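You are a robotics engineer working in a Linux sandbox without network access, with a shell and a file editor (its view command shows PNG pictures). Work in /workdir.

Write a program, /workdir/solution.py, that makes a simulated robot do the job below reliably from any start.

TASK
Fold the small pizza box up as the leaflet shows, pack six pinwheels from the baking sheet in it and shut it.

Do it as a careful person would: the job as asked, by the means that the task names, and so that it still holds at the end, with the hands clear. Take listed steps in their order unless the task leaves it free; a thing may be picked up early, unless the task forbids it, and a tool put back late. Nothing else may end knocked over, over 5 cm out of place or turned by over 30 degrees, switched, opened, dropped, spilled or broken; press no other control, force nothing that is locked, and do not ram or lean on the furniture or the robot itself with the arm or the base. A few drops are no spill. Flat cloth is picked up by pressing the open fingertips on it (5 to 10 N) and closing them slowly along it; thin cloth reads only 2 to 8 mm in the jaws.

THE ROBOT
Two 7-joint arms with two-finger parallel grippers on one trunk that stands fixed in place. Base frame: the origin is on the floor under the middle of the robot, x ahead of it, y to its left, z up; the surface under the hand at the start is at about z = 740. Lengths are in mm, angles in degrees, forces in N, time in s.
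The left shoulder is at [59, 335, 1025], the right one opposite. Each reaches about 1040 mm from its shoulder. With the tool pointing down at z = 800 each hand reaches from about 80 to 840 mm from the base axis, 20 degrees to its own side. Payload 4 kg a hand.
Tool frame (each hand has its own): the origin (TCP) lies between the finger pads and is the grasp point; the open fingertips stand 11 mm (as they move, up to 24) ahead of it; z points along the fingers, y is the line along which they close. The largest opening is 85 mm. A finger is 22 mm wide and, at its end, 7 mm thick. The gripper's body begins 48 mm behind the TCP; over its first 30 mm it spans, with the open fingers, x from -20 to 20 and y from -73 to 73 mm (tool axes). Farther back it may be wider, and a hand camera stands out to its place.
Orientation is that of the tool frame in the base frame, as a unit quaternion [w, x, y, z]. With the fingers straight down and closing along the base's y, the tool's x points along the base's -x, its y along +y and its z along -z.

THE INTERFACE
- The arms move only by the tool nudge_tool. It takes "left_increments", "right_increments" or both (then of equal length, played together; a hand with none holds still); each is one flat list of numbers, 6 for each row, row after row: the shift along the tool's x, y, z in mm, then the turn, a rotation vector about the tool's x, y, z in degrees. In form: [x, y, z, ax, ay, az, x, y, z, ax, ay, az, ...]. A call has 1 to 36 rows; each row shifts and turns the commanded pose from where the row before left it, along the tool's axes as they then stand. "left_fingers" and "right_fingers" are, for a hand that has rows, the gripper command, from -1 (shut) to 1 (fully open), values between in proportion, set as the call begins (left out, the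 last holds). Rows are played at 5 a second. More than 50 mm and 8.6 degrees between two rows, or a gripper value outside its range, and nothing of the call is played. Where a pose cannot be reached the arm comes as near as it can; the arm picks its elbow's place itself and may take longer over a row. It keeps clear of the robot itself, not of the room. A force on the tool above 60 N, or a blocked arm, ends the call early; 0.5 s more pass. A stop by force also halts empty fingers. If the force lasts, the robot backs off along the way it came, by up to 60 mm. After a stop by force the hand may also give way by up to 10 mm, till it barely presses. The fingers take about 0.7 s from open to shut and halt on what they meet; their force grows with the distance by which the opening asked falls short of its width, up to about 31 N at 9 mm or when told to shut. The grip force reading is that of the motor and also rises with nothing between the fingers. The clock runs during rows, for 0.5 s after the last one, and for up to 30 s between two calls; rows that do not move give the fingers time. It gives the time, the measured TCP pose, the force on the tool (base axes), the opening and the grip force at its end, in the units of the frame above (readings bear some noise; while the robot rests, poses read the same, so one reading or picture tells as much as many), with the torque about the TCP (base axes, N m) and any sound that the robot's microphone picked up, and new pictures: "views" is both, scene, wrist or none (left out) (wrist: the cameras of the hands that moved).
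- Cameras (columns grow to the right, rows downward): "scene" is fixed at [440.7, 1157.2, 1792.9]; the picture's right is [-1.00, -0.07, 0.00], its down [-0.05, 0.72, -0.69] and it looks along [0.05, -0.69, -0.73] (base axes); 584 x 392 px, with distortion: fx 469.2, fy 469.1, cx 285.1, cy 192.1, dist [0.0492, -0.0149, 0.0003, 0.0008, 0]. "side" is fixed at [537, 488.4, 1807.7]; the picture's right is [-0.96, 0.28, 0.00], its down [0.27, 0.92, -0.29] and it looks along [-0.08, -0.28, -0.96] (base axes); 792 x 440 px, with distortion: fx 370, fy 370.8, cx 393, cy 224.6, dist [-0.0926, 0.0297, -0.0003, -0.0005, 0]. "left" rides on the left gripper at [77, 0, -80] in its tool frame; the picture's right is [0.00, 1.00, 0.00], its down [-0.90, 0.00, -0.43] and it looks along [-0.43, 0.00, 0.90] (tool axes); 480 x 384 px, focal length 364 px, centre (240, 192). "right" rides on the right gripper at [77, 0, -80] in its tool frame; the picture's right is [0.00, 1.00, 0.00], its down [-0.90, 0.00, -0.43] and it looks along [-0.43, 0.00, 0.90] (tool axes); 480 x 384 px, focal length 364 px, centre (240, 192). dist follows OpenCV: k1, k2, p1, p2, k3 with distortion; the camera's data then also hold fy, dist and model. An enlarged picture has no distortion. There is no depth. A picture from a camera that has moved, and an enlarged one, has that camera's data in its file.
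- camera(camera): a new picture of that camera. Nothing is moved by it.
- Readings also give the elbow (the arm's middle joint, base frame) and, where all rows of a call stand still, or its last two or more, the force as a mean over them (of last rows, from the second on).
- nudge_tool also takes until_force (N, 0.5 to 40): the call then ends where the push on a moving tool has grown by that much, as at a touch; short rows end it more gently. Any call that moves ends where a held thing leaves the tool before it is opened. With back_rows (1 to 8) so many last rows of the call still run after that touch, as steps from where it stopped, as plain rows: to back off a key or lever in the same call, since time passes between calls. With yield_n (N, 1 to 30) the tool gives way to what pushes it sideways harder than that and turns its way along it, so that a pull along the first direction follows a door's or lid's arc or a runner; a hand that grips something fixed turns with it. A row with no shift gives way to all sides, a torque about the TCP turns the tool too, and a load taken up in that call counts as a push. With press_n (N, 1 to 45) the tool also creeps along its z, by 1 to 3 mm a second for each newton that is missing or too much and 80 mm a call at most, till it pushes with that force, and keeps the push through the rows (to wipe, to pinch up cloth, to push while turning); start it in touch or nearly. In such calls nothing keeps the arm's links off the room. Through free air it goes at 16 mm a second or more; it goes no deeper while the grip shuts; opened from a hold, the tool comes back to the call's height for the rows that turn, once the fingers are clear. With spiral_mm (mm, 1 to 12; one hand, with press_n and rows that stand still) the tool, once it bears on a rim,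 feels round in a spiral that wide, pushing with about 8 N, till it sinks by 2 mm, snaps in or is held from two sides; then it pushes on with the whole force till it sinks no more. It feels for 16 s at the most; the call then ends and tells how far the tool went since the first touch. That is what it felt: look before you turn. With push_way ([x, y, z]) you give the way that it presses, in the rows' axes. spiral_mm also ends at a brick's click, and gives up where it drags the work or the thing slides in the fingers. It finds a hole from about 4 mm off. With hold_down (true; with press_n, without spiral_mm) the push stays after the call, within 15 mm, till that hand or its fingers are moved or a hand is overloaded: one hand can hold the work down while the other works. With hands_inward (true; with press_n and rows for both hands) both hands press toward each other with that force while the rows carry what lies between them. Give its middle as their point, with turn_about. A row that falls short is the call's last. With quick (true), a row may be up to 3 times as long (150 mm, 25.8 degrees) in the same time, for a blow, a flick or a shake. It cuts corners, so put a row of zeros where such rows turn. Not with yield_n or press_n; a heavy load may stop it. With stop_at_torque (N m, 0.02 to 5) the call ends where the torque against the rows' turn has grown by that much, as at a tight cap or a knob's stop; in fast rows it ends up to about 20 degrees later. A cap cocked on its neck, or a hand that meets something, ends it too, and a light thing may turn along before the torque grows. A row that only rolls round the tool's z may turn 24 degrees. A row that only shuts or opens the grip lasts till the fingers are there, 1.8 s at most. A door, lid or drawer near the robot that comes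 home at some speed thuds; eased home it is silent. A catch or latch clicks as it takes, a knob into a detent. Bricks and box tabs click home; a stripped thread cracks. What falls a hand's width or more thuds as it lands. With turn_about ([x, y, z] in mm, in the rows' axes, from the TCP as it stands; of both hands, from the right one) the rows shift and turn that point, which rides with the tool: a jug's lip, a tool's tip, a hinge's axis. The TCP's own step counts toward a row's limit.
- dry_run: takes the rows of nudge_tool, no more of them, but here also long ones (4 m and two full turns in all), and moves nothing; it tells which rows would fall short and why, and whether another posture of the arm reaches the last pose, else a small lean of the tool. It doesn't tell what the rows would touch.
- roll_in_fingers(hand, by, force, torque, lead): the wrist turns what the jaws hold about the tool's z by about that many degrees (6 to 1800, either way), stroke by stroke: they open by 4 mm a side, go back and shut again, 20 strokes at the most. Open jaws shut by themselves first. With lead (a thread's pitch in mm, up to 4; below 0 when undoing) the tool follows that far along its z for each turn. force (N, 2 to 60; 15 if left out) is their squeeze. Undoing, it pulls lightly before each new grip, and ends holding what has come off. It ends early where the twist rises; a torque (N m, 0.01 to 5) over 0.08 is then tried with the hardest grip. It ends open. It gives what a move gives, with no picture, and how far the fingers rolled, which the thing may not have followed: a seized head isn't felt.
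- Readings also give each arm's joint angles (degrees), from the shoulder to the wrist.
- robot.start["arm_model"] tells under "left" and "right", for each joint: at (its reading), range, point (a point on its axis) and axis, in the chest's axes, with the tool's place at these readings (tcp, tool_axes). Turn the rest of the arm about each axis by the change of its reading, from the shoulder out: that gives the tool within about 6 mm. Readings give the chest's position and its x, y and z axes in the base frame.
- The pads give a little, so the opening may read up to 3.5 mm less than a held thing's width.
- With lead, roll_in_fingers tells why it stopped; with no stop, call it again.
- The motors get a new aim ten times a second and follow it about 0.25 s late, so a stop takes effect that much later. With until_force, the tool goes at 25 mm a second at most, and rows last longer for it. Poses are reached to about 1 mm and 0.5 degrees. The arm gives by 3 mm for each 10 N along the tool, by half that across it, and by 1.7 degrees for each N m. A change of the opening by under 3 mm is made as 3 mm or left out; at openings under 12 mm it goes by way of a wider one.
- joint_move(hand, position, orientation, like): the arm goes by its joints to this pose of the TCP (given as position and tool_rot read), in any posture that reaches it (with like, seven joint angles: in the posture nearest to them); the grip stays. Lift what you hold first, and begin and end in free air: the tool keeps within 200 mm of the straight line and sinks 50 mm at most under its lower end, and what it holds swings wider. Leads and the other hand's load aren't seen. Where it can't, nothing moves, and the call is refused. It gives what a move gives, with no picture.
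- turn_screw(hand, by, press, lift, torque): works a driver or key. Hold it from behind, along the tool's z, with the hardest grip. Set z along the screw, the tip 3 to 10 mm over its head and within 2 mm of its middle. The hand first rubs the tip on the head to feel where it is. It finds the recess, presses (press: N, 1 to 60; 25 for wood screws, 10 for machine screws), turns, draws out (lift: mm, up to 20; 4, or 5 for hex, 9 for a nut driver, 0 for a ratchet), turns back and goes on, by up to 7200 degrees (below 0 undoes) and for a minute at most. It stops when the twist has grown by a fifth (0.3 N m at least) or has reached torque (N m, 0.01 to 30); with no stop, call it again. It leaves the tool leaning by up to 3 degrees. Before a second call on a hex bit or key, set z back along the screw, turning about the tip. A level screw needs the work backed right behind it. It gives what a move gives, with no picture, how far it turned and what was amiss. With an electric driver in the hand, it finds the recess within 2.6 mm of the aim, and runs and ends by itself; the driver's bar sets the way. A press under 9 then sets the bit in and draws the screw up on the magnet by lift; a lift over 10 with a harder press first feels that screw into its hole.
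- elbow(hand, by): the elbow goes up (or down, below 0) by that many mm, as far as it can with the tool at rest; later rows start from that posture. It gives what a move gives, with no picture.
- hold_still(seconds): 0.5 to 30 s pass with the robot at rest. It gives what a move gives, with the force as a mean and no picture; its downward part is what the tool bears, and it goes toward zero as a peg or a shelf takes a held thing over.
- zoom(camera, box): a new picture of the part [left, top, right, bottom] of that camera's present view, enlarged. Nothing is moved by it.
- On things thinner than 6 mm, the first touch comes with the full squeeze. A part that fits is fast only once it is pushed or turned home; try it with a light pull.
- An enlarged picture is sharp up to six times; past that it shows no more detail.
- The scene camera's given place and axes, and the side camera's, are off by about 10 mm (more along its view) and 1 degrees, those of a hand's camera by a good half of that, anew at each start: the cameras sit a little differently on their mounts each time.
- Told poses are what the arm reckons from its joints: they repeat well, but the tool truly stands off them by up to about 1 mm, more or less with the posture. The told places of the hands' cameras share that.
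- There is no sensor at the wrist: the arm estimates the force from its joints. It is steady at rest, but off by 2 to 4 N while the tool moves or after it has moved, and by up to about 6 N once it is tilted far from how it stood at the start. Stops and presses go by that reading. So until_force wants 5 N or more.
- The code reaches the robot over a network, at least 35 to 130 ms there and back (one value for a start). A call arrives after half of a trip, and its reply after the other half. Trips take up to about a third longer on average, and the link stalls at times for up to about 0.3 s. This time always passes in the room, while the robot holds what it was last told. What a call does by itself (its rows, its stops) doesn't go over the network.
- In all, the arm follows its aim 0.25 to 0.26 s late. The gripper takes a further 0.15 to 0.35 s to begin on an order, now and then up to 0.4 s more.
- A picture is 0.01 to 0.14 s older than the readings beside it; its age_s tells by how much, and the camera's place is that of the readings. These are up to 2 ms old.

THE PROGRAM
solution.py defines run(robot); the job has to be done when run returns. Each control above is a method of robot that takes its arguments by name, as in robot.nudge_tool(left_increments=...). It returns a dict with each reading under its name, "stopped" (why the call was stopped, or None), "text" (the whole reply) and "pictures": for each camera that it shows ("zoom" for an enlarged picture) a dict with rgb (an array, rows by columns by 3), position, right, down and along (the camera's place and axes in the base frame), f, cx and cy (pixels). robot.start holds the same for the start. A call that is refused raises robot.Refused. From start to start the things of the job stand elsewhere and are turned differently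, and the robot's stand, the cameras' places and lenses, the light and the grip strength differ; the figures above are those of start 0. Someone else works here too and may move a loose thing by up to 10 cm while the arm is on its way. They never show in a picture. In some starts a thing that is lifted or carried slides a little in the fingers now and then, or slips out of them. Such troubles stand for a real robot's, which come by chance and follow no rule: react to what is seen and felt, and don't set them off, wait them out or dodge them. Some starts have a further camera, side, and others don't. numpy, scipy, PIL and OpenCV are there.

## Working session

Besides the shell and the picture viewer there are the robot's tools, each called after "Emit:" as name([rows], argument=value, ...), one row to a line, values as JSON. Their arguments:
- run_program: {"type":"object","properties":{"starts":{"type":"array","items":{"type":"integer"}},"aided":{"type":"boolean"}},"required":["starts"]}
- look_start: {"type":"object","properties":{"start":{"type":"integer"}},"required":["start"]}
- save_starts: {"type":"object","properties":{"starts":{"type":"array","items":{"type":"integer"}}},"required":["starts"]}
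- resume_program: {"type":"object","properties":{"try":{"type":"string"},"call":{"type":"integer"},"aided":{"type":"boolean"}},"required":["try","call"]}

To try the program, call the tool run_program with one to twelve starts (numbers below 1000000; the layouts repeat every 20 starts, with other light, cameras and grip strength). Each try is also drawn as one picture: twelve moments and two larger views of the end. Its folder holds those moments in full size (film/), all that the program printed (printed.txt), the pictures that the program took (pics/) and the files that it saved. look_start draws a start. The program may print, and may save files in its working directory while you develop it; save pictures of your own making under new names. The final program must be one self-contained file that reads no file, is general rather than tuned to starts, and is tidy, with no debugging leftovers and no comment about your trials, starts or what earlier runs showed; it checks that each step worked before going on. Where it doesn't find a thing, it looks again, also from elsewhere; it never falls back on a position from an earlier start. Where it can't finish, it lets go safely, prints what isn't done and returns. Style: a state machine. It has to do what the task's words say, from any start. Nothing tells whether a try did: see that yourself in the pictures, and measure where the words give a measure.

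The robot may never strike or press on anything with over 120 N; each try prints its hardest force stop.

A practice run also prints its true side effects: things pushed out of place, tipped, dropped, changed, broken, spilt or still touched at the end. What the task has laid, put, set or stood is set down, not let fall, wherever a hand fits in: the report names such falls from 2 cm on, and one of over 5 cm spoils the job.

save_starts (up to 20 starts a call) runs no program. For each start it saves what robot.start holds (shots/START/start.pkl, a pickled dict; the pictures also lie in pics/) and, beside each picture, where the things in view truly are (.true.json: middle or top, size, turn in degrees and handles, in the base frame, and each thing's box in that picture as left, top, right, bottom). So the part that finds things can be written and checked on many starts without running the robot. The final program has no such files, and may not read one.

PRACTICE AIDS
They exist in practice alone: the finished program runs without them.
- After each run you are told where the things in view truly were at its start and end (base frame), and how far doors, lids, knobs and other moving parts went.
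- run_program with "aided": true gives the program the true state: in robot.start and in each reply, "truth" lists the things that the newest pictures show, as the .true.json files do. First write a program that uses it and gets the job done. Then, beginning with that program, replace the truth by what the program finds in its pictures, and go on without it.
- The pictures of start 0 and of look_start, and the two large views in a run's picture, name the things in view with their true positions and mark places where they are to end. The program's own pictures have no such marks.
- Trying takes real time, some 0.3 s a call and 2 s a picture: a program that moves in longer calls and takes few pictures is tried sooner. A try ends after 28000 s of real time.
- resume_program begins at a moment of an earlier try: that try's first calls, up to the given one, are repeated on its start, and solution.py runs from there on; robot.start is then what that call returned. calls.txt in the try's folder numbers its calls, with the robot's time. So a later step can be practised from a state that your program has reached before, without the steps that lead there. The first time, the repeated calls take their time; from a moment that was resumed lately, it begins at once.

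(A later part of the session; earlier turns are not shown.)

```bash
cd /workdir && cat src/p4_job.py
```

```text
# ---------------------------------------------------------------- the job

SIDES = (FAR, NEAR)
LID_PANELS = ["back wall", "lid", "flap", wing_name(NEAR), wing_name(FAR)]
FRONT_PANELS = ["front wall", "wall top", "inner wall"]
OVERVIEW = vec(10, 60, 300, 0, 0, 180)
WHOLE_BOX = [vec(0, 100, 370, 0, 0, 270), vec(0, 300, 370, 0, 0, 270)]
OVER_LID = vec(0, 260, 370, 0, -10, 270)
FROM_NEAR, FROM_FRONT = vec(-130, 20, 290, -15, 0, 0), vec(0, -150, 190, 0, -20, -270)
OVER_FRONT = vec(0, -150, 270, 0, -20, -270)
BEHIND_TRAY = vec(0, 170, 290, 0, 5, 270)
OVER_FRONT_EARS, OVER_FRONT_WALL = vec(-20, -110, 250, 0, -12, -90), vec(0, -150, 230, 0, -10, 0)
ELSEWHERE = [(0, 0, 0), (-40, -30, 30), (30, 20, 50)]
SPRUNG_BACK = {"front wall": 51.0, "wall top": 57.0, "inner wall": 50.0}
LOCKED = {"front wall": 89.5, "wall top": 85.0, "inner wall": 94.0,
          **{side_name(su): 88.8 for su in SIDES}, **{ear_name(su, -1): 89.6 for su in SIDES}}
LYING_BACK = {"back wall": 29.0, "lid": 0.0, **dict.fromkeys(LID_PANELS[2:], 68.0)}
HALF_SHUT = {"back wall": 89.5, "lid": 64.0, "flap": 68.0, **{wing_name(su): 90.0 for su in SIDES},
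             **{ear_name(su, 1): 90.0 for su in SIDES}}
SHUT = {**HALF_SHUT, "lid": 90.0, "flap": 92.0}


# After trouble in a state: the state to go on with, and the panels that may have been left at any angle.
RECOVERY = {
    "fold_sides": ("fold_sides", [name for su in SIDES for name in side_panels(su)]),
    "fold_front_ears": ("fold_front_ears", FRONT_EARS),
    "lift_front_wall": ("lift_front_wall", FRONT_PANELS),
    "roll_front_wall": ("lift_front_wall", FRONT_PANELS),
    "lock_front_wall": ("lift_front_wall", FRONT_PANELS),
    "fold_back_ears": ("fold_back_ears", [ear_name(su, 1) for su in SIDES]),
    "fold_back_wall": ("fold_back_wall", LID_PANELS),
    "fold_lid_edges": ("fold_lid_edges", LID_PANELS[2:]),
    **dict.fromkeys(("shut_wings", "inspect_wings", "shut_flap"), ("inspect_lid", [])),
}


class Job:
    """A state machine.  Each state does a step, checks it and names the next state.

    After Trouble the hands let go and the box is sought again; each state
    measures what is done already and does only the rest.
    """

    TRIES = 4

    def __init__(self, robot):
        self.hands = Hands(robot)
        self.errors, self.tints = {LEFT: np.zeros(7), RIGHT: np.zeros(7)}, {}
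        self.box = Box(Frame(430, 200))
        self.table, self.sheet, self.filled = None, None, []

    def run(self, state="find_blank"):
        entries, doubtful = Counter(), None
        while state != "done" and entries[state] < self.TRIES:
            entries[state] += 1
            try:
                if doubtful is not None and state not in ("find_blank", "inspect_lid"):
                    self.find_box_again(doubtful)
                state, doubtful = getattr(self, state)(), None
            except Trouble as trouble:
                print(f"{state}: {trouble}")
                state, doubtful = RECOVERY.get(state, (state, []))
                self.let_go()
        if state == "done":
            print("The box is folded, packed with six pinwheels and shut.")
        else:
            self.let_go()
            print(f"Not done: {state.replace('_', ' ')} and the steps after it.")

    def let_go(self):
        """Open both hands a little and take them up, as far as that goes; first the one that was at work."""
        for hand in sorted((LEFT, RIGHT), key=lambda hand: hand != self.hands.moved_last):
            try:
                if hand not in self.hands.holding:
                    self.hands.release(hand, min(WIDE, self.hands.gap(hand) + 20))
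                self.hands.lift(hand, 320)
            except Trouble as trouble:
                print(f"letting go: {trouble}")

    def park(self, hand):
        """Take a hand out of the other's way."""
        self.hands.lift(hand, 130)
        roll = self.hands.pose(hand)[5]
        self.hands.move(hand, vec(0, 300, 330, 5, 10, roll) if hand == LEFT else vec(-20, -330, 260, 0, -10, roll))

    # looking

    def believe(self, box):
        self.box, self.hands.frame = box, box.frame

    def picture(self, hand):
        self.hands.stay(hand, 1)
        shot = self.hands.call("camera", camera=hand)["pictures"][hand]
        return View(shot, self.errors[hand], self.hands.balls(), self.tints.get(hand))

    def picture_from(self, hand, pose):
        self.hands.lift(hand, 130)
        self.hands.move(hand, pose, gap=WIDE)
        return self.picture(hand)

    def sight(self, views, unsure, doubtful):
        """Fit the box to the pictures; `unsure` gives, for some lists of panels, the first one's likely angles."""
        expected = replace(self.box, doubtful=doubtful)
        loose = {name: 2.0 for name, angle in expected.angles.items() if angle and angle != LOCKED.get(name)}
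        fits = []
        for lost in (False, True):
            rough = fit(views, search(views, expected, 135, 36) if lost else expected, loose, reaches=(12, 8, 5))
            for order in permutations(unsure):
                box = rough.box
                for names, (low, high) in order:
                    box = box.having({names[0]: scan_angle(views, box, names, np.arange(low, high + 1, 2.0))})
                fits.append(fit(views, box, {**loose, **{names[0]: 5.0 for names, _ in unsure}},
                                reaches=(8, 5, 3, 3, 2)))
            best = max(fits, key=lambda seen: seen.share)
            if best.good and best.share > 0.75:
                break
        return best

    def look(self, hand, poses, *unsure, doubtful=()):
        """From one or two poses, find the box and the angles in `unsure`; looks from elsewhere if need be."""
        views = []
        for shift in ELSEWHERE:
            views += [self.picture_from(hand, shifted(pose, *shift)) for pose in np.atleast_2d(poses)]
            seen = self.sight(views[-2:], unsure, doubtful)
            if seen.good and all(max(seen.panel_shares.get(name, 0) for name in names) > 0.4 for names, _ in unsure):
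                self.believe(replace(seen.box, doubtful=()))
                return views[-1]
        raise Trouble("the box could not be made out")

    def look_at_ear(self, hand, pose, su, sv):
        name = ear_name(su, sv)
        for shift in ELSEWHERE:
            view = self.look(hand, shifted(pose, *shift), doubtful=[name])
            angle = ear_angle(view, self.box, su, sv)
            if angle is not None:
                self.box = self.box.having({name: angle})
                return angle
        raise Trouble(f"the {name} could not be made out")

    def find_box_again(self, doubtful):
        for hand in (RIGHT, LEFT):
            with suppress(Trouble):
                self.hands.go_home(hand)
        self.look(LEFT, WHOLE_BOX, doubtful=doubtful)

    def calibrate(self, hand, poses):
        """Picture the flat blank from several sides, and fit its place together with the camera's errors."""
        views = [self.picture_from(hand, pose) for pose in poses]
        self.errors[hand][:] = 0
        seen = fit(views, self.box, cameras=[self.errors[hand]], reaches=WIDE_REACHES)
        if min(fit([view], seen.box, reaches=(2,)).share for view in views) < 0.7:
            self.errors[hand][:] = 0
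            raise Trouble(f"the {hand} camera's pictures of the blank disagree")
        self.tints[hand] = np.median([view.tint for view in views], axis=0)
        self.believe(seen.box)
        return views

    # states

    def find_blank(self):
        self.hands.frame = Frame()
        self.hands.go_home(RIGHT)
        self.hands.go_home(LEFT)
        for x, y in ((430, 270), (430, 80), (430, 460), (560, 270), (330, 270)):
            view = self.picture_from(LEFT, vec(x, y, 420, 12, 0, 0))
            self.errors[LEFT][:] = 0
            guess = search([view], Box(Frame(x, y - 70)), 220, 60)
            rough = fit([view], guess, cameras=[view.error], reaches=WIDE_REACHES)
            seen = fit([view], rough.box, reaches=(2,))
            if seen.share > 0.75 and seen.spread < 1:
                break
        else:
            raise Trouble("no blank in sight")
        self.believe(seen.box)
        views = self.calibrate(LEFT, [vec(0, -80, 300, 5, 0, 30), vec(30, 230, 270, 0, 0, 180),
                                      vec(30, 40, 350, 0, 0, 270), vec(20, -60, 230, 0, 0, 180)])
        self.table = Table([view, *views, self.picture_from(LEFT, vec(20, 330, 350, 0, 0, 90))], self.box)
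        return "place_blank"

    def place_blank(self):
        """Bring the blank to where both arms reach all of it."""
        table, goal = self.table, self.table.best_place()
        for _ in range(8):
            self.look(LEFT, OVERVIEW)
            now = self.box.frame
            turn, way = goal.yaw - now.yaw, math.hypot(goal.x - now.x, goal.y - now.y)
            if table.cost(now) < table.cost(goal) + 1.5 or (abs(turn) <= 2.5 and way < 5):
                return "calibrate_right"
            then = table.turning_place(now, goal) if abs(turn) > 2.5 else replace(goal, yaw=now.yaw)
            if abs(turn) > 2.5 and now.offset(then) < 20:
                turn_blank(self.hands, turn)
                then = replace(now, yaw=goal.yaw)
            else:
                slide_blank(self.hands, now.local((then.x, then.y, 0))[:2])
            self.believe(Box(then))
        raise Trouble("the blank does not go where it is pushed")

    def calibrate_right(self):
        self.park(LEFT)
        self.calibrate(RIGHT, [vec(-10, -90, 270, 0, -15, -20), vec(-10, -60, 220, 0, -20, -110),
                               vec(20, -100, 250, 0, -12, -190)])
        return "fold_sides"

    def hold_floor(self, hand):
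        if hand not in self.hands.holding:
            self.park(LEFT if hand == RIGHT else RIGHT)
            self.hands.lift(hand, 130)
            pose = vec(30, 20, 8.5, 10, 30, 270) if hand == LEFT else vec(-40, -40, 5, -10, -30, -20)
            self.hands.hold_down(hand, pose, 40)

    def fold_sides(self):
        for su in SIDES:
            hand, holder, roll = (LEFT, RIGHT, 270) if su == FAR else (RIGHT, LEFT, -90)
            name, outward, v = side_name(su), (su, 0), -10 if su == FAR else 0
            over = vec(0, 60, 260, 0, 5, roll) if su == FAR else vec(0, -70, 260, 0, -15, roll)
            unsure = side_panels(su), (0, 100)
            self.hold_floor(holder)
            for _ in range(6):
                self.look(hand, over, unsure)
                if self.box.angle(name) > 80:
                    break
                if self.box.angle(name) < 6:
                    scoop(self.hands, hand, (su * (SIDE_HINGE + SIDE_HEIGHT), v), outward, roll, 16, 28)
                    self.box = self.box.having({name: 10})
                else:
                    overfold(self.hands, hand, (su * SIDE_HINGE, v), outward, SIDE_HEIGHT, roll, 152,
                             (8 * su, 15 * su), 10)
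                    self.box = self.box.having({name: 84, ear_name(su, -1): -4, ear_name(su, 1): -4})
            else:
                raise Trouble(f"the {name} does not stand")
        return "fold_front_ears"

    def fold_front_ears(self):
        self.hold_floor(LEFT)
        for su in (NEAR, FAR):
            name = ear_name(su, -1)
            for angle in (138, 144, 150, None):
                if self.look_at_ear(RIGHT, OVER_FRONT_EARS, su, -1) > 72:
                    break
                if angle is None:
                    raise Trouble(f"the {name} does not stay in")
                fold_ear(self.hands, RIGHT, su, -1, (0, -5, -90), self.box.angle(side_name(su)), angle, 7)
                straighten_side(self.hands, su)
        return "lift_front_wall"

    def lift_front_wall(self):
        """Crease the wall's top while it lies on the table, then get the wall itself off the table."""
        hands = self.hands
        self.hold_floor(LEFT)
        for _ in range(8):
            self.look(RIGHT, [OVER_FRONT_EARS, OVER_FRONT_WALL], (FRONT_PANELS[1:], (0, 80)), (FRONT_PANELS, (0, 90)))
            wall, top = self.box.angle("front wall"), self.box.angle("wall top")
            if wall > 80:
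                return "lock_front_wall"
            if wall > 12 and top < 35:
                raise Trouble("the top of the front wall has unfolded")
            if wall > 12:
                return "roll_front_wall"
            if top < 5:
                scoop(hands, RIGHT, (12, INNER_EDGE), (0, -1), 0, 15, 42)
                self.box = self.box.having({"wall top": 12})
            elif top < 45:
                overfold(hands, RIGHT, (12, TOP_HINGE), (0, -1), TOP_HINGE - INNER_EDGE, 0, 116, (0, -8), 7, first=8)
                self.box = self.box.having({"wall top": 57, "inner wall": 3})
            else:
                scoop(hands, RIGHT, (12, -152.5), (0, -1), 0, 15, 32, gap=76, clear=34)
                self.box = self.box.having({"front wall": 18})
        raise Trouble("the front wall does not come off the table")

    def roll_front_wall(self):
        self.hold_floor(LEFT)
        self.hands.clicks = 0
        raise_front_wall(self.hands, self.box.angle("front wall"))
        self.box = self.box.having(SPRUNG_BACK)
        roll_inner_wall(self.hands)
        pinch_inner_wall(self.hands)
        self.box = self.box.having(LOCKED)
        return "lock_front_wall"

    def lock_front_wall(self):
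        self.hold_floor(LEFT)
        for force in (20, 28, 36):
            double = align_tabs(self.hands)
            self.box = self.box.having(LOCKED if double else SPRUNG_BACK)
            if not double:
                return "lift_front_wall"
            press_tabs(self.hands, force)
            if self.hands.clicks >= 2:
                break
        if not self.hands.clicks:
            raise Trouble("the tabs did not click home")
        return "fold_back_ears"

    def fold_back_ears(self):
        over = vec(10, 120, 250, 5, 5, 270)
        self.hands.lift(RIGHT, 130)
        self.look(LEFT, over)
        pinch_front(self.hands, RIGHT, 0)
        for su in SIDES:
            name = ear_name(su, 1)
            for angle in (150, 154, 158, None):
                if self.look_at_ear(LEFT, over, su, 1) > 79:
                    break
                if angle is None:
                    raise Trouble(f"the {name} does not stay in")
                fold_ear(self.hands, LEFT, su, 1, (10 if su == NEAR else 0, 8, 270), 88.8, angle, 5)
        self.hands.release(RIGHT, 36)
        return "fold_back_wall"

    def fold_back_wall(self):
        hands = self.hands
        self.park(RIGHT)
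        self.look(LEFT, vec(10, 0, 260, 0, 0, 180), (LID_PANELS, (0, 60)))
        slide = float(np.clip(self.box.frame.y - 125, 20, 95))
        pinch_front(hands, LEFT, 180)
        tip_tray(hands, slide)
        hands.release(LEFT, 36)
        x, y, _ = self.box.frame.world(-slide * V)
        self.believe(Box(replace(self.box.frame, x=x, y=y), {**self.box.angles, "back wall": 29}))
        hands.lift(LEFT, 300)
        self.look(LEFT, OVER_LID, (LID_PANELS, (0, 60)))
        if self.box.angle("back wall") < 15:
            raise Trouble("the back wall lies flat again")
        return "fold_lid_edges"

    def fold_lid_edges(self):
        self.hands.move(RIGHT, vec(0, DOUBLE_WALL, 150, 0, 0, 0))
        pinch_front(self.hands, RIGHT, 0)
        for name, su in ((wing_name(FAR), FAR), (wing_name(NEAR), NEAR), ("flap", 0)):
            for tried in range(3):
                self.look(LEFT, OVER_LID, ([name], (-6, 100)))
                if self.box.angle(name) > 58 - 4 * tried:
                    break
                if tried == 2:
                    raise Trouble(f"the {name} does not stay folded")
                slope = self.box.angle("back wall")
                if su:
                    fold_wing(self.hands, su, slope, self.box.angle(name))
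                else:
                    fold_flap(self.hands, slope, self.box.angle(name))
                self.box = self.box.having({name: 68})
        self.hands.release(RIGHT, 36)
        self.hands.lift(RIGHT, 130)
        return "pack"

    def pinwheels(self, view):
        return [self.box.frame.local(middle) for middle in find_pinwheels(view, self.table.edge)]

    def loose_pinwheels(self):
        """Seek pinwheels outside the box: first where the last ones were, then all around."""
        places = [(460, -220), (620, -220), (460, -400), (620, -400), (360, -60), (600, -30), (340, 140)]
        for x, y in [self.sheet, *places] if self.sheet else places:
            u, v, _ = self.box.frame.local((x, y, 0))
            seen = self.pinwheels(self.picture_from(RIGHT, vec(u - 60, v, 270, 0, -10 * (y > -100), 0)))
            loose = [middle for middle in seen if abs(middle[:2]).max() > 100]
            if loose:
                self.sheet = tuple(self.box.frame.world(np.mean(loose, axis=0))[:2])
                return loose
        raise Trouble("no more pinwheels in sight")

    def holds_food(self):
        return shows_held(self.picture(RIGHT), self.hands)

    def open_low(self, pose):
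        """Open the fingers just over pinwheel height: they seem empty, but nothing must fall if they are not."""
        self.hands.move(RIGHT, shifted(pose, dz=17), point=TCP, step=15)
        self.hands.release(RIGHT, 53)

    def pick(self, middle, others):
        """Take the pinwheel that was seen at `middle`; tells whether it is in the fingers."""
        hands, roll = self.hands, free_roll(middle, others)
        for _ in range(3):
            hands.move(RIGHT, vec(*middle[:2], HOVER_Z + 25 * (middle[1] > -170), 0, 0, roll), point=TCP, gap=62)
            aimed, seen = middle, self.pinwheels(self.picture(RIGHT))
            middle = min(seen, key=lambda each: apart(each, aimed), default=None)
            if middle is None or apart(middle, aimed) > 30:
                return False
            if apart(middle, aimed) < 10:
                break
        grasp = vec(*middle[:2], GRASP_Z, 0, 0, roll)
        hands.move(RIGHT, shifted(grasp, dz=30), grasp, point=TCP, step=15)
        grip_gently(hands)
        hands.move(RIGHT, shifted(grasp, dz=32), point=TCP, step=10)
        if self.holds_food():
            return True
        self.open_low(grasp)
        return False

    def put(self, spot):
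        """Carry the pinwheel over the front wall and set it down on its spot."""
        hands = self.hands
        pose = hands.pose(RIGHT, TCP)
        low = vec(spot[0], -150, pose[2], 0, 0, pose[5]) if pose[1] < -150 else pose
        down = vec(*spot, GRASP_Z - SHEET_FLOOR + BOX_FLOOR - 0.3, 0, 0, 0)
        over = vec(*spot, OVER_WALL_Z, 0, 0, 0)
        hands.move(RIGHT, low, vec(*low[:2], OVER_WALL_Z, *low[3:]), over, point=TCP, step=20)
        with suppress(Trouble):
            self.look(LEFT, BEHIND_TRAY)
        hands.move(RIGHT, over, shifted(down, dz=32), point=TCP, step=15)
        if self.holds_food():
            hands.move(RIGHT, shifted(down, dz=8), down, point=TCP, step=6)
            hands.release(RIGHT, 53)
            self.filled.append(spot)
        else:
            self.open_low(down)

    def pack(self):
        """Set the pinwheels down one by one.  One that has fallen into the box is taken up and set down anew."""
        for _ in range(12):
            self.hands.lift(RIGHT, 130)
            self.hands.move(RIGHT, vec(0, -220, 200, 0, 0, 0))
            view = self.look(LEFT, BEHIND_TRAY)
            covered = [spot for spot in SPOTS
                       if dough_at(view, patch(self.box.frame.world((*spot, PINWHEEL_Z)), 10, 2.0)).mean() > 0.3]
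            self.filled = [spot for spot in self.filled if spot in covered]
            if len(self.filled) == len(SPOTS):
                return "shut_wings"
            astray = [middle for middle in self.pinwheels(view) if abs(middle[:2]).max() < 100
                      and all(apart(middle, spot) > 15 for spot in self.filled)]
            *others, middle = sorted(astray or self.loose_pinwheels(), key=lambda each: each[1])
            spot = min((spot for spot in SPOTS if spot not in self.filled),
                       key=lambda spot: (spot in covered and apart(spot, middle) > 40,
                                         apart(spot, middle) * len(astray)))
            if self.pick(middle, others + self.filled):
                self.put(spot)
        raise Trouble("not all six pinwheels are in the box")

    def shut_wings(self):
        hands = self.hands
        hands.move(RIGHT, vec(-150, -80, 280, -8, -14, -55), point=TCP, gap=60)
        self.look(LEFT, OVER_LID, (LID_PANELS, (0, 60)))
        if self.box.angle("back wall") > 48:
            raise Trouble("the lid does not lie back")
        raise_lid(hands, self.box.angle("back wall"))
        guide_wings(hands)
        hands.move(LEFT, shifted(hands.pose(LEFT), 5, 20, 60))
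        keep_lid_down(hands, 66)
        hands.move(RIGHT, shifted(hands.pose(RIGHT), -5, 10, 70))
        return "inspect_wings"

    def inspect_wings(self):
        self.box = self.box.having(HALF_SHUT)
        self.look(RIGHT, FROM_FRONT, (LID_PANELS[1:], (40, 80)), *[([wing_name(su)], (60, 100)) for su in SIDES])
        if min(self.box.angle(wing_name(su)) for su in SIDES) < 83:
            raise Trouble("a wing is outside the box")
        return "shut_flap"

    def shut_flap(self):
        hands = self.hands
        hands.move(RIGHT, vec(0, -110, 190, 0, -15, 0))
        take_flap(hands)
        tuck_flap(hands)
        press_lid(hands)
        hands.move(LEFT, vec(0, 140, 40, 0, 0, 270), vec(0, 160, 200, 0, 0, 270))
        return "inspect_lid"

    def inspect_lid(self):
        """With the hands off, see how the lid stands."""
        self.park(LEFT)
        self.hands.wait(5)
        views = [self.picture_from(RIGHT, pose) for pose in (FROM_NEAR, OVER_FRONT)]
        frame = fit(views, replace(self.box.having(SHUT), doubtful=LID_PANELS), reaches=(12, 8, 5, 3)).box.frame
        self.believe(replace(self.box, frame=frame))
        lid = lid_angle(views, self.box)
        if lid is None:
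            self.box = self.box.having(LYING_BACK)
            return "shut_wings"
        if lid < 71:
            keep_lid_down(self.hands, min(lid, 66))
            return "inspect_wings"
        if lid < 87:
            return "shut_flap"
        self.park(RIGHT)
        return "done"


def run(robot):
    Job(robot).run()
```

```bash
cd /workdir && cat src/p0_head.py src/p2_hands.py
```

```text
"""Fold the small pizza box, pack six pinwheels in it and shut it.

Lengths are in mm, angles in degrees.  The box frame has its origin on the
table under the middle of the box's floor; u points away from the robot, v
toward the lid and z up.  A hand's attitude is (lean toward u, lean toward v,
roll); at roll 0 its camera is on the robot's side and its jaws close along v.
A pose is a point followed by an attitude.
"""
import math
import re
from collections import Counter
from contextlib import suppress
from dataclasses import dataclass, field, replace
from itertools import permutations

import cv2
import numpy as np
from scipy.spatial.transform import Rotation

LEFT, RIGHT = "left", "right"
NEAR, FAR = -1, 1                 # the two sides of the box, as signs of u
TABLE_Z = 740.0


class Trouble(Exception):
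    """A step did not turn out as it should."""


# ---------------------------------------------------------------- geometry

def vec(*values):
    return np.array(values, float)


def sin(angle):
    return math.sin(math.radians(angle))


def cos(angle):
    return math.cos(math.radians(angle))


def unit(v):
    return v / np.linalg.norm(v, axis=-1, keepdims=True)


def about_z(angle):
    return np.array([[cos(angle), -sin(angle), 0], [sin(angle), cos(angle), 0], [0, 0, 1]])


def turned(rotation_vector):
    return cv2.Rodrigues(np.radians(np.asarray(rotation_vector, float)))[0]


def wrapped(angle):
    return (angle + 180) % 360 - 180


def heading(angle):
    """The direction that rises from +v by this angle."""
    return vec(0, cos(angle), sin(angle))


U, V, UP = np.eye(3)


@dataclass(frozen=True)
class Frame:
    """An upright frame that stands on the table."""
    x: float = 0.0
    y: float = 0.0
    yaw: float = 0.0

    def world(self, points):
        return np.asarray(points, float) @ about_z(self.yaw).T + vec(self.x, self.y, TABLE_Z)

    def local(self, points):
        return (np.asarray(points, float) - vec(self.x, self.y, TABLE_Z)) @ about_z(self.yaw)

    def offset(self, other):
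        """How far apart two placings of the box are, at its walls."""
        return math.hypot(self.x - other.x, self.y - other.y) + 2 * abs(wrapped(self.yaw - other.yaw))


# ---------------------------------------------------------------- the blank

HALF_CARD = 1.5
SIDE_HINGE, SIDE_HEIGHT, EAR_HINGE, EAR_EDGE = 96.5, 49.6, 98.2, 145.4
FRONT_HINGE, TOP_HINGE, INNER_HINGE, INNER_EDGE = -101.6, -150.7, -157.3, -204.5
BACK_HINGE, LID_HINGE, FLAP_HINGE, WING_HINGE = 101.4, 150.5, 343.5, 92.7
WALL_HEIGHT, LID_LENGTH = LID_HINGE - BACK_HINGE, FLAP_HINGE - LID_HINGE
DOUBLE_WALL = -98.3               # middle of the locked front wall


@dataclass(frozen=True)
class Panel:
    """A piece of the blank as it lies flat: its hinge, its outline and its cut edges."""
    parent: str
    hinge: tuple
    outward: tuple
    outline: list
    cuts: list


def side_name(su):
    return "near side" if su == NEAR else "far side"


def ear_name(su, sv):
    return ("near " if su == NEAR else "far ") + ("front ear" if sv < 0 else "back ear")


def side_panels(su):
    return [side_name(su), ear_name(su, -1), ear_name(su, 1)]


def wing_name(su):
    return "near wing" if su == NEAR else "far wing"


def make_blank():
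    def across(parent, hinge, sv, edge, cut_end=False):
        other = [(-u, v) for u, v in reversed(edge)]
        cuts = [edge + other] if cut_end else [edge, other]
        return Panel(parent, (0, hinge), (0, sv), edge + other, cuts)

    panels = {
        "floor": Panel("", (0, 0), (0, 1), [(su * SIDE_HINGE, v) for su, v in (
            (1, FRONT_HINGE), (1, BACK_HINGE), (-1, BACK_HINGE), (-1, FRONT_HINGE))], []),
        "front wall": across("floor", FRONT_HINGE, -1, [(98.7, FRONT_HINGE), (98.7, TOP_HINGE)]),
        "wall top": across("front wall", TOP_HINGE, -1, [(94, TOP_HINGE), (94, INNER_HINGE)]),
        "inner wall": across("wall top", INNER_HINGE, -1, [
            (94, INNER_HINGE), (91, INNER_EDGE), (71, INNER_EDGE), (69, -207.5), (38.5, -207.5),
            (36.5, INNER_EDGE)], True),
        "back wall": across("floor", BACK_HINGE, 1, [(97.2, BACK_HINGE), (97.2, LID_HINGE)]),
        "lid": Panel("back wall", (0, LID_HINGE), (0, 1), [(su * WING_HINGE, v) for su, v in (
            (1, LID_HINGE), (1, FLAP_HINGE), (-1, FLAP_HINGE), (-1, LID_HINGE))], []),
        "flap": across("lid", FLAP_HINGE, 1, [(87.8, FLAP_HINGE), (76.3, 385.2)], True),
    }
    edge = SIDE_HINGE + SIDE_HEIGHT
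    ears = {sv: [(u, sv * v) for u, v in ((100, EAR_HINGE), (100, end), (134.5, end), (EAR_EDGE, end - 21),
                                          (EAR_EDGE, EAR_HINGE))] for sv, end in ((-1, 158.2), (1, 156))}
    wing = [(WING_HINGE, 156.3), (101, 158.8), (108.5, 163.8), (116, 172.4), (124, 184.7), (133.5, 202.5),
            (133.5, 321), (WING_HINGE, 338.5)]
    for su in (NEAR, FAR):
        def mirrored(points):
            return [(su * u, v) for u, v in points]
        side = mirrored([(SIDE_HINGE, -EAR_HINGE), (edge, -EAR_HINGE), (edge, EAR_HINGE),
                         (SIDE_HINGE, EAR_HINGE)])
        panels[side_name(su)] = Panel("floor", (su * SIDE_HINGE, 0), (su, 0), side, [side[1:3]])
        for sv, ear in ears.items():
            panels[ear_name(su, sv)] = Panel(side_name(su), (0, sv * EAR_HINGE), (0, sv),
                                             mirrored(ear), [mirrored(ear)])
        panels[wing_name(su)] = Panel("lid", (su * WING_HINGE, 0), (su, 0), mirrored(wing), [mirrored(wing)])
    return panels


BLANK = make_blank()


def fold(angles):
    """For each panel, the rotation and shift that take it from flat to its place in the box frame."""
    placed = {"": (np.eye(3), np.zeros(3))}
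    for name, panel in BLANK.items():
        rotation, shift = placed[panel.parent]
        if angles.get(name):
            own = turned(angles[name] * vec(panel.outward[1], -panel.outward[0], 0))
            hinge = vec(*panel.hinge, HALF_CARD)
            rotation, shift = rotation @ own, shift + rotation @ (hinge - own @ hinge)
        placed[name] = rotation, shift
    return placed


def lid_axes(wall, lid=0.0):
    """The lid's hinge, the way along the lid and the way out of its inner face."""
    return vec(0, BACK_HINGE, HALF_CARD) + WALL_HEIGHT * heading(wall), heading(wall + lid), heading(wall + lid + 90)


def inside(points, polygon):
    """Which of the 2-d points lie in the polygon."""
    a = np.asarray(polygon, float)
    b = np.roll(a, -1, axis=0)
    x, y = points[:, :1], points[:, 1:2]
    crossing = a[:, 0] + (y - a[:, 1]) * (b[:, 0] - a[:, 0]) / (b[:, 1] - a[:, 1] + 1e-9)
    return (((a[:, 1] > y) != (b[:, 1] > y)) & (x < crossing)).sum(axis=1) % 2 == 1


def sample_edges(spacing=5.0):
    """Points along the cut edges of the flat blank: panel, point and outward direction."""
    names, points, normals = [], [], []
    for name, panel in BLANK.items():
        for cut in panel.cuts:
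            for a, b in zip(np.array(cut[:-1], float), np.array(cut[1:], float)):
                count = int(np.linalg.norm(b - a) / spacing)
                normal = unit(vec(b[1] - a[1], a[0] - b[0]))
                if inside(((a + b) / 2 + normal / 2)[None], panel.outline)[0]:
                    normal = -normal
                for k in range(count):
                    names.append(name)
                    points.append((*(a + (b - a) * (k + 1) / (count + 1)), HALF_CARD))
                    normals.append((*normal, 0))
    return np.array(names), np.array(points), np.array(normals)


EDGE_PANEL, EDGE_POINT, EDGE_NORMAL = sample_edges()


# ---------------------------------------------------------------- moving the hands

TCP, TIP = vec(0, 0, 0), vec(0, 0, 24)      # points of the tool: its origin, and the tip of the shut fingers
WIDE = 85.0
DOWN = np.diag([-1.0, 1.0, -1.0])
SHOULDER = {LEFT: vec(59, 335, 1025), RIGHT: vec(59, -335, 1025)}
WRIST, ARM_LENGTH = vec(0, 0, -310), 722.0  # the wrist as a point of the tool, and its reach from the shoulder
UPPER_ARM = 421.0
HOME = {LEFT: ([480, 170, 1080], [3, 26, -32, 76, 14, 82, 145]),          # the TCP's place and the joint angles
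        RIGHT: ([480, -330, 1060], [-38, 35, -72, 84, 35, 83, 145])}


def orientation(attitude):
    return turned((-attitude[1], attitude[0], 0)) @ about_z(attitude[2]) @ DOWN


def attitude_of(rotation, near_roll):
    back = -rotation[:, 2]
    level = math.hypot(back[0], back[1])
    lean = back[:2] * math.degrees(math.atan2(level, back[2])) / max(level, 1e-9)
    rolled = turned((lean[1], -lean[0], 0)) @ rotation @ DOWN
    return vec(*lean, near_roll + wrapped(math.degrees(math.atan2(rolled[1, 0], rolled[0, 0])) - near_roll))


def pose_along(point, forward, camera_side, near_roll):
    """The pose whose fingers point `forward`, with the camera toward `camera_side`."""
    z = unit(forward)
    x = unit(camera_side - z * (camera_side @ z))
    return vec(*point, *attitude_of(np.column_stack([x, np.cross(z, x), z]), near_roll))


def within_reach(hand, place, attitude, point):
    """The attitude, leant as far as is needed to bring the tool's point to this place with an easy posture.

    High over the table the wrist also keeps out from the shoulder, or the elbow would tip over it.
    """
    for _ in range(30):
        way = SHOULDER[hand] - place - orientation(attitude) @ (WRIST - point)
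        if np.linalg.norm(way) > ARM_LENGTH:
            attitude = attitude + vec(*unit(way[:2]), 0)
        elif place[2] > TABLE_Z + 240 and np.linalg.norm(way + UPPER_ARM * UP) < 375:
            attitude = attitude - vec(*unit(way[:2]), 0)
        else:
            break
    return attitude


def shifted(pose, du=0.0, dv=0.0, dz=0.0):
    return vec(*pose) + vec(du, dv, dz, 0, 0, 0)


def tip_depth(gap):
    """How far the fingertips stand ahead of the TCP: they swing on an arc as they open."""
    return 24 - 0.935 * (56.9 - math.sqrt(57.15 ** 2 - (gap / 2 - 4.9) ** 2))


def pad_edge(gap, roll, toward):
    """The inner edge of the fingertip that stands on this side, as a point of the tool."""
    return vec(0, gap / 2 * np.sign((about_z(roll) @ V)[:2] @ toward), tip_depth(gap))


class Hands:
    """Moves both arms by poses given in `frame`, and keeps track of where they were sent."""

    def __init__(self, robot):
        self.robot, self.reply, self.frame = robot, robot.start, Frame()
        self.aim, self.holding, self.clicks, self.moved_last = {}, set(), 0, RIGHT
        for hand in (LEFT, RIGHT):
            self.sync(hand, 0.0)

    def call(self, control, **arguments):
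        try:
            reply = getattr(self.robot, control)(**arguments)
        except self.robot.Refused as refusal:
            raise Trouble(f"the robot refused a call ({refusal})") from None
        self.clicks += str(reply.get("heard")).count("click")
        self.reply = {**self.reply, **reply}
        return reply

    # readings

    def tool(self, hand):
        w, x, y, z = self.reply[hand + "_tool_rot"]
        return vec(*self.reply[hand + "_position"]), Rotation.from_quat([x, y, z, w]).as_matrix()

    def measured(self, hand, point=TIP):
        position, rotation = self.tool(hand)
        return self.frame.local(position + rotation @ point)

    def force(self, hand):
        return vec(*self.reply[hand + "_force"]) @ about_z(self.frame.yaw)

    def gap(self, hand):
        return self.reply[hand + "_finger_gap"]

    def squeeze(self, hand):
        return self.reply[hand + "_finger_force"]

    def pose(self, hand, point=TIP):
        """The pose to which the hand was last sent."""
        position, attitude = self.aim[hand]
        return vec(*self.frame.local(position + orientation(attitude) @ point),
                   *(vec(*attitude[:2], 0) @ about_z(self.frame.yaw))[:2], attitude[2] - self.frame.yaw)

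    def sync(self, hand, near_roll=None):
        """Take the measured pose as the commanded one, as after a stop or a press."""
        position, rotation = self.tool(hand)
        self.aim[hand] = position, attitude_of(rotation, self.aim[hand][1][2] if near_roll is None else near_roll)

    def balls(self):
        """Balls that cover both arms."""
        balls = []
        for hand in (LEFT, RIGHT):
            position, rotation = self.tool(hand)
            half, depth = self.gap(hand) / 2, tip_depth(self.gap(hand))
            parts = [((0, 0, -z), 48) for z in range(75, 311, 30)]
            for s in (-1, 1):
                parts += [((0, s * (half + 4), depth - 6), 14), ((0, s * (half + 7), depth - 22), 16),
                          ((0, s * (half + 14), depth - 42), 22), ((0, s * (30 + half / 3), -50), 28)]
            balls += [(position + rotation @ vec(*at), radius) for at, radius in parts]
            balls.append((position + rotation @ vec(77, 0, -100), 32))
            wrist, elbow = position + rotation @ WRIST, vec(*self.reply[hand + "_elbow"])
            for a, b in ((wrist, elbow), (elbow, SHOULDER[hand])):
                balls += [(a + (b - a) * k / 8, 68) for k in range(9)]
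        return balls

    # moves

    def rows(self, hand, start, poses, point, step, turn):
        """Aims, each within a row of the last, that carry the tool's point straight through the poses."""
        at, attitude = start[0] + orientation(start[1]) @ point, start[1]
        aims = []
        for pose in poses:
            goal = self.frame.world(pose[:3])
            final = about_z(self.frame.yaw) @ vec(*pose[3:5], 0) + vec(0, 0, pose[5] + self.frame.yaw)
            final = within_reach(hand, goal, final, point)
            swing = 1.03 * np.linalg.norm(final - attitude)
            way = np.linalg.norm(goal - at) + math.radians(swing) * np.linalg.norm(point) / 2
            count = max(1, math.ceil(max(way / step, swing / turn)))
            for k in range(1, count + 1):
                between = attitude + (final - attitude) * k / count
                aims.append((at + (goal - at) * k / count - orientation(between) @ point, between))
            at, attitude = goal, final
        return aims

    def play(self, paths, gaps=None, contact=False, **options):
        """Play the aims of one or both hands.  Without `contact` they must be reached."""
        paths = {hand: list(path) for hand, path in paths.items()}
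        options.update({hand + "_fingers": gap / 42.5 - 1 for hand, gap in (gaps or {}).items()})
        while any(paths.values()):
            count = min(36, max(map(len, paths.values())))
            for hand, path in paths.items():
                options[hand + "_increments"] = self.increments(hand, path, count)
                self.moved_last = hand
            reply = self.call("nudge_tool", **options)
            stopped = reply["stopped"] or ("out of reach" in reply["text"] and "a pose was out of reach")
            if stopped:
                paths = self.after_stop(paths, stopped, options)
            else:
                paths = {hand: path[count:] for hand, path in paths.items()}
        for hand in paths:
            if not contact and np.linalg.norm(self.aim[hand][0] - self.tool(hand)[0]) > 15:
                self.sync(hand)
                raise Trouble(f"the {hand} hand did not get where it was sent")

    def increments(self, hand, path, count):
        numbers = []
        for k in range(count):
            position, rotation = self.aim[hand][0], orientation(self.aim[hand][1])
            self.aim[hand] = path[min(k, len(path) - 1)] if path else self.aim[hand]
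            numbers += list((self.aim[hand][0] - position) @ rotation)
            numbers += list(Rotation.from_matrix(rotation.T @ orientation(self.aim[hand][1])).as_rotvec(degrees=True))
        return [float(number) for number in numbers]

    def after_stop(self, paths, why, options):
        """What is left to play after a call was stopped."""
        for hand in paths:
            self.sync(hand)
        if "held thing left" in why:
            row = int(re.search(r"row (\d+)", why).group(1))
            left = {}
            for hand, path in paths.items():
                rest = path[min(row, len(path) - 1):] or [self.aim[hand]]
                left[hand] = [tuple(a + (b - a) * k / 3 for a, b in zip(self.aim[hand], rest[0]))
                              for k in (1, 2)] + rest
            return left
        if "until_force" not in options or "passed its limit" in why or "out of reach" in why:
            raise Trouble(why)
        return {hand: [] for hand in paths}

    def go_home(self, hand):
        """Take up the posture whose range of wrist roll the strokes count on."""
        position, joints = HOME[hand]
        self.call("joint_move", hand=hand, position=position, orientation=[0, 0, 1, 0], like=joints)
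        self.sync(hand, 0.0)

    def move(self, hand, *poses, point=TIP, step=40, turn=8, gap=None, **options):
        self.play({hand: self.rows(hand, self.aim[hand], poses, point, step, turn)},
                  None if gap is None else {hand: gap}, **options)

    def move_both(self, *pairs, step=10, turn=5):
        """Move the TCPs of both hands in step through (left, right) poses."""
        paths, ends = {LEFT: [], RIGHT: []}, dict(self.aim)
        for pair in pairs:
            parts = {hand: self.rows(hand, ends[hand], [pose], TCP, step, turn) for hand, pose in zip(paths, pair)}
            count = max(map(len, parts.values()))
            for hand, part in parts.items():
                paths[hand] += [tuple(a + (b - a) * k / count for a, b in zip(ends[hand], part[-1]))
                                for k in range(1, count + 1)]
                ends[hand] = part[-1]
        self.play(paths)

    def stay(self, hand, rows, **options):
        self.play({hand: [self.aim[hand]] * rows}, contact=True, **options)

    def grip(self, hand, gap, rows=4):
        self.stay(hand, rows, gaps={hand: gap})

    def release(self, hand, gap):
        self.grip(hand, gap)
        self.sync(hand)

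    def wait(self, seconds):
        self.call("hold_still", seconds=seconds)

    def way(self, hand, direction):
        """A direction of the frame in the tool's axes."""
        return [float(x) for x in about_z(self.frame.yaw) @ vec(*direction) @ orientation(self.aim[hand][1])]

    def touch(self, hand, height, point=TIP):
        """Go down till the point touches what is expected at this height; gives the height at which it does.

        The force reading can jump as the arm starts, so a stop well above that height does not count.
        """
        position, attitude = self.aim[hand]
        for _ in range(4):
            pose = self.pose(hand, point)
            self.move(hand, shifted(pose, dz=height - 10 - pose[2]), point=point, step=1.5, until_force=6)
            if not self.reply["stopped"]:
                break
            self.aim[hand] = vec(*position[:2], self.aim[hand][0][2]), attitude
            if self.pose(hand, point)[2] < height + 3.5:
                return self.pose(hand, point)[2]
        raise Trouble(f"the {hand} hand did not feel the table where it should be")

    def hold_down(self, hand, pose, force):
        """Press the shut fingers on the card at this pose and leave them there."""
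        self.move(hand, shifted(pose, dz=130), gap=0)
        self.move(hand, shifted(pose, dz=8), step=20)
        self.touch(hand, pose[2])
        self.holding.add(hand)
        self.stay(hand, 10, press_n=force, hold_down=True, push_way=self.way(hand, -UP))

    def lift(self, hand, height):
        """Rise straight up, out of any press, till the fingertips are at least this high."""
        if hand in self.holding:
            self.holding.discard(hand)
            self.move(hand, shifted(self.pose(hand), dz=60), step=15, contact=True)
            self.sync(hand)
        pose = self.pose(hand)
        if pose[2] < height:
            self.move(hand, shifted(pose, dz=height - pose[2]), step=30)
```

```bash
cd /workdir && ls runs/085_start103/ && grep -E '^(G|free|pinwheel)' runs/085_start103/printed.txt | head -200; grep -E '(G |free|pinwheel$)' runs/085_start103/log.txt | head -5
```

```text
calls.txt
film
film.png
log.txt
pics
printed.txt
solution.py
state_332.pkl
trace.txt
views.pkl
free
G 45.0 45.2/0.1 45.2/0.1 45.2/0.0
G 44.8 45.2/0.0 45.2/0.1 45.2/0.1
G 44.6 44.4/0.1 44.4/0.0 44.4/0.2
G 44.4 44.4/0.0 44.4/0.0 44.4/0.1
```

```bash
cd /workdir && grep -E '^(G|free|pinwheel)' runs/085_start103/log.txt | head -200; sed -n 1,30p runs/085_start103/printed.txt
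```

```text
free
G 45.0 45.2/0.1 45.2/0.1 45.2/0.0
G 44.8 45.2/0.0 45.2/0.1 45.2/0.1
G 44.6 44.4/0.1 44.4/0.0 44.4/0.2
G 44.4 44.4/0.0 44.4/0.0 44.4/0.1
G 44.2 44.4/0.1 44.4/0.1 44.4/0.1
G 44.0 44.4/0.0 44.4/0.1 44.4/0.0
G 43.8 44.4/0.0 44.4/0.0 44.4/0.1
G 43.6 43.2/0.1 43.2/0.0 43.2/0.2
G 43.4 43.2/0.1 43.2/0.0 43.2/0.1
G 43.2 43.2/0.1 43.2/0.0 43.2/0.1
G 43.0 43.2/0.1 43.2/0.1 43.2/0.0
G 42.8 43.2/0.1 43.2/0.0 43.2/0.1
G 42.6 42.3/0.1 42.3/0.1 42.3/0.0
free
G 45.0 45.2/0.1 45.2/0.2 45.2/0.0
G 44.8 45.2/0.0 45.2/0.0 45.2/0.0
G 44.6 44.4/0.0 44.4/0.1 44.4/0.1
G 44.4 44.4/0.0 44.4/0.0 44.4/0.1
G 44.2 44.4/0.1 44.4/0.0 44.4/0.1
G 44.0 44.4/0.0 44.4/0.0 44.4/0.0
G 43.8 44.4/0.0 44.4/0.0 44.4/0.0
G 43.6 43.2/0.2 43.2/0.0 43.2/0.0
G 43.4 43.2/0.0 43.2/0.1 43.2/0.0
G 43.2 43.2/0.1 43.2/0.0 43.2/0.0
G 43.0 43.2/0.0 43.2/0.1 43.2/0.0
G 42.8 43.2/0.1 43.2/0.1 43.2/0.1
G 42.6 42.3/0.0 42.3/0.0 42.3/0.1
G 45.0 45.2/0.1 45.2/0.1 45.2/0.1
G 44.8 45.2/0.0 45.2/0.1 45.2/0.2
G 44.6 44.9/1.3 44.9/1.0 44.9/0.8
G 44.4 44.9/1.2 44.9/0.7 44.9/0.7
G 44.2 44.9/0.8 44.9/0.7 44.9/0.4
G 44.0 44.4/2.1 44.4/0.8 44.4/0.8
G 43.8 44.4/0.8 44.4/0.6 44.4/0.6
G 43.6 44.4/1.7 44.4/1.7 44.4/1.1
G 43.4 43.5/0.8 43.5/0.2 43.5/0.2
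G 43.2 43.5/0.0 43.5/0.4 43.5/0.1
G 43.0 43.5/0.1 43.5/0.1 43.5/0.1
G 42.8 43.2/1.0 43.2/1.4 43.2/1.2
G 42.6 43.2/0.9 43.2/0.7 43.2/0.7
G 42.4 42.8/1.5 42.8/1.6 42.8/2.0
G 42.2 42.3/0.5 42.3/0.5 42.3/0.2
G 42.0 42.3/0.2 42.3/0.7 42.3/0.6
G 41.8 42.8/0.2 42.8/0.4 42.8/0.5
G 41.6 42.0/1.4 42.0/1.0 42.0/1.3
G 45.0 44.9/0.0 44.9/0.1 44.9/0.0
G 44.8 44.9/0.1 44.9/0.1 44.9/0.0
G 44.6 44.9/0.1 44.9/0.1 44.9/0.1
G 44.4 44.9/0.0 44.9/0.0 44.9/0.0
G 44.2 44.4/1.0 44.4/1.0 44.4/0.8
G 44.0 44.4/0.1 44.4/0.3 44.4/0.0
G 43.8 44.9/0.3 44.9/0.4 44.9/0.5
G 43.6 44.0/1.5 44.0/0.4 44.0/1.2
G 43.4 44.4/0.9 44.4/1.4 44.4/0.8
G 43.2 44.0/2.0 44.0/1.3 44.0/1.7
G 42.8 42.8/0.0 42.8/0.0 42.8/0.1
G 42.6 42.8/0.0 42.8/0.0 42.8/0.0
G 42.4 42.8/0.0 42.8/0.1 42.8/0.1
G 42.2 42.0/1.4 42.0/0.7 42.0/0.5
G 42.0 42.3/0.1 42.3/0.2 42.3/0.7
G 41.8 42.3/0.3 42.3/0.2 42.3/0.1
G 41.6 42.0/1.1 42.0/0.9 42.0/1.6
G 45.0 44.9/0.1 44.9/0.0 44.9/0.0
G 44.8 44.9/0.1 44.9/0.1 44.9/0.0
G 44.6 44.9/0.0 44.9/0.1 44.9/0.0
G 44.4 44.9/0.0 44.9/0.1 44.9/0.2
G 44.2 44.9/0.1 44.9/0.0 44.9/0.1
G 44.0 44.4/0.9 44.4/0.8 44.4/0.9
G 43.8 44.4/0.2 44.4/1.1 44.4/0.6
G 43.6 44.0/2.0 44.0/2.2 44.0/1.7
G 43.4 44.4/0.9 44.4/1.1 44.4/1.3
G 43.2 44.0/1.7 44.0/2.2 44.0/2.4
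G 43.0 43.2/1.2 43.2/0.5 43.2/1.0
G 42.8 43.2/0.2 43.2/0.9 43.2/1.1
G 42.6 42.8/1.1 42.8/1.5 42.8/1.4
G 42.4 43.2/1.0 43.2/1.2 43.2/0.9
G 42.2 42.8/1.5 42.8/2.6 42.8/1.5
G 42.0 42.3/1.3 42.3/1.3 42.3/1.3
G 41.8 42.3/0.5 42.3/0.4 42.3/1.0
G 41.6 42.0/1.7 42.0/1.7 42.0/1.6
G 45.0 44.9/0.0 44.9/0.1 44.9/0.1
G 44.8 44.9/0.1 44.9/0.1 44.9/0.1
G 44.6 44.9/0.0 44.9/0.1 44.9/0.0
G 44.4 44.9/0.0 44.9/0.0 44.9/0.0
G 44.2 44.4/0.6 44.4/0.6 44.4/0.3
G 44.0 44.4/0.7 44.4/0.3 44.4/1.0
G 43.8 44.0/1.3 44.0/1.5 44.0/1.3
G 43.6 44.4/1.6 44.4/1.2 44.4/0.9
G 43.4 44.0/1.5 44.0/1.9 44.0/2.4
G 43.2 43.5/0.1 43.5/0.1 43.5/0.1
G 43.0 42.8/0.0 42.8/0.2 42.8/0.0
G 42.8 42.8/0.1 42.8/0.2 42.8/0.0
G 42.6 42.8/0.0 42.8/0.1 42.8/0.1
G 42.4 42.8/0.0 42.8/0.0 42.8/0.0
G 42.2 42.0/0.6 42.0/0.5 42.0/1.1
G 42.0 42.3/0.5 42.3/0.3 42.3/0.7
G 41.8 42.3/1.1 42.3/0.5 42.3/0.6
G 41.6 42.0/0.9 42.0/1.5 42.0/1.2
G 45.0 44.9/0.0 44.9/0.2 44.9/0.0
G 44.8 44.9/0.1 44.9/0.2 44.9/0.2
G 44.6 44.9/0.1 44.9/0.0 44.9/0.1
G 44.4 44.9/0.0 44.9/0.1 44.9/0.1
G 44.2 44.9/0.1 44.9/0.0 44.9/0.1
G 44.0 44.0/0.9 44.0/0.8 44.0/0.5
G 43.8 44.4/0.4 44.4/0.8 44.4/0.4
G 43.6 44.4/0.2 44.4/0.4 44.4/0.6
G 43.4 44.0/1.3 44.0/1.3 44.0/1.5
G 43.2 44.0/0.8 44.0/0.7 44.0/0.6
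G 43.0 43.5/1.7 43.5/1.9 43.5/1.7
G 45.0 44.9/0.0 44.9/0.0 44.9/0.0
G 44.8 44.9/0.0 44.9/0.1 44.9/0.0
G 44.6 44.9/0.1 44.9/0.2 44.9/0.0
G 44.4 44.9/0.1 44.9/0.0 44.9/0.1
G 44.2 44.4/0.9 44.4/0.9 44.4/1.1
G 44.0 44.4/0.9 44.4/0.6 44.4/0.4
G 43.8 44.0/1.5 44.0/1.7 44.0/1.1
G 43.6 44.4/1.2 44.4/0.7 44.4/1.0
G 43.4 44.0/2.4 44.0/2.1 44.0/1.8
G 43.2 43.5/0.6 43.5/0.7 43.5/0.2
G 43.0 43.5/0.3 43.5/0.4 43.5/0.5
G 42.8 43.2/1.3 43.2/1.6 43.2/1.2
G 42.6 43.5/1.2 43.5/0.7 43.5/0.8
G 42.4 43.2/1.6 43.2/1.7 43.2/1.3
```

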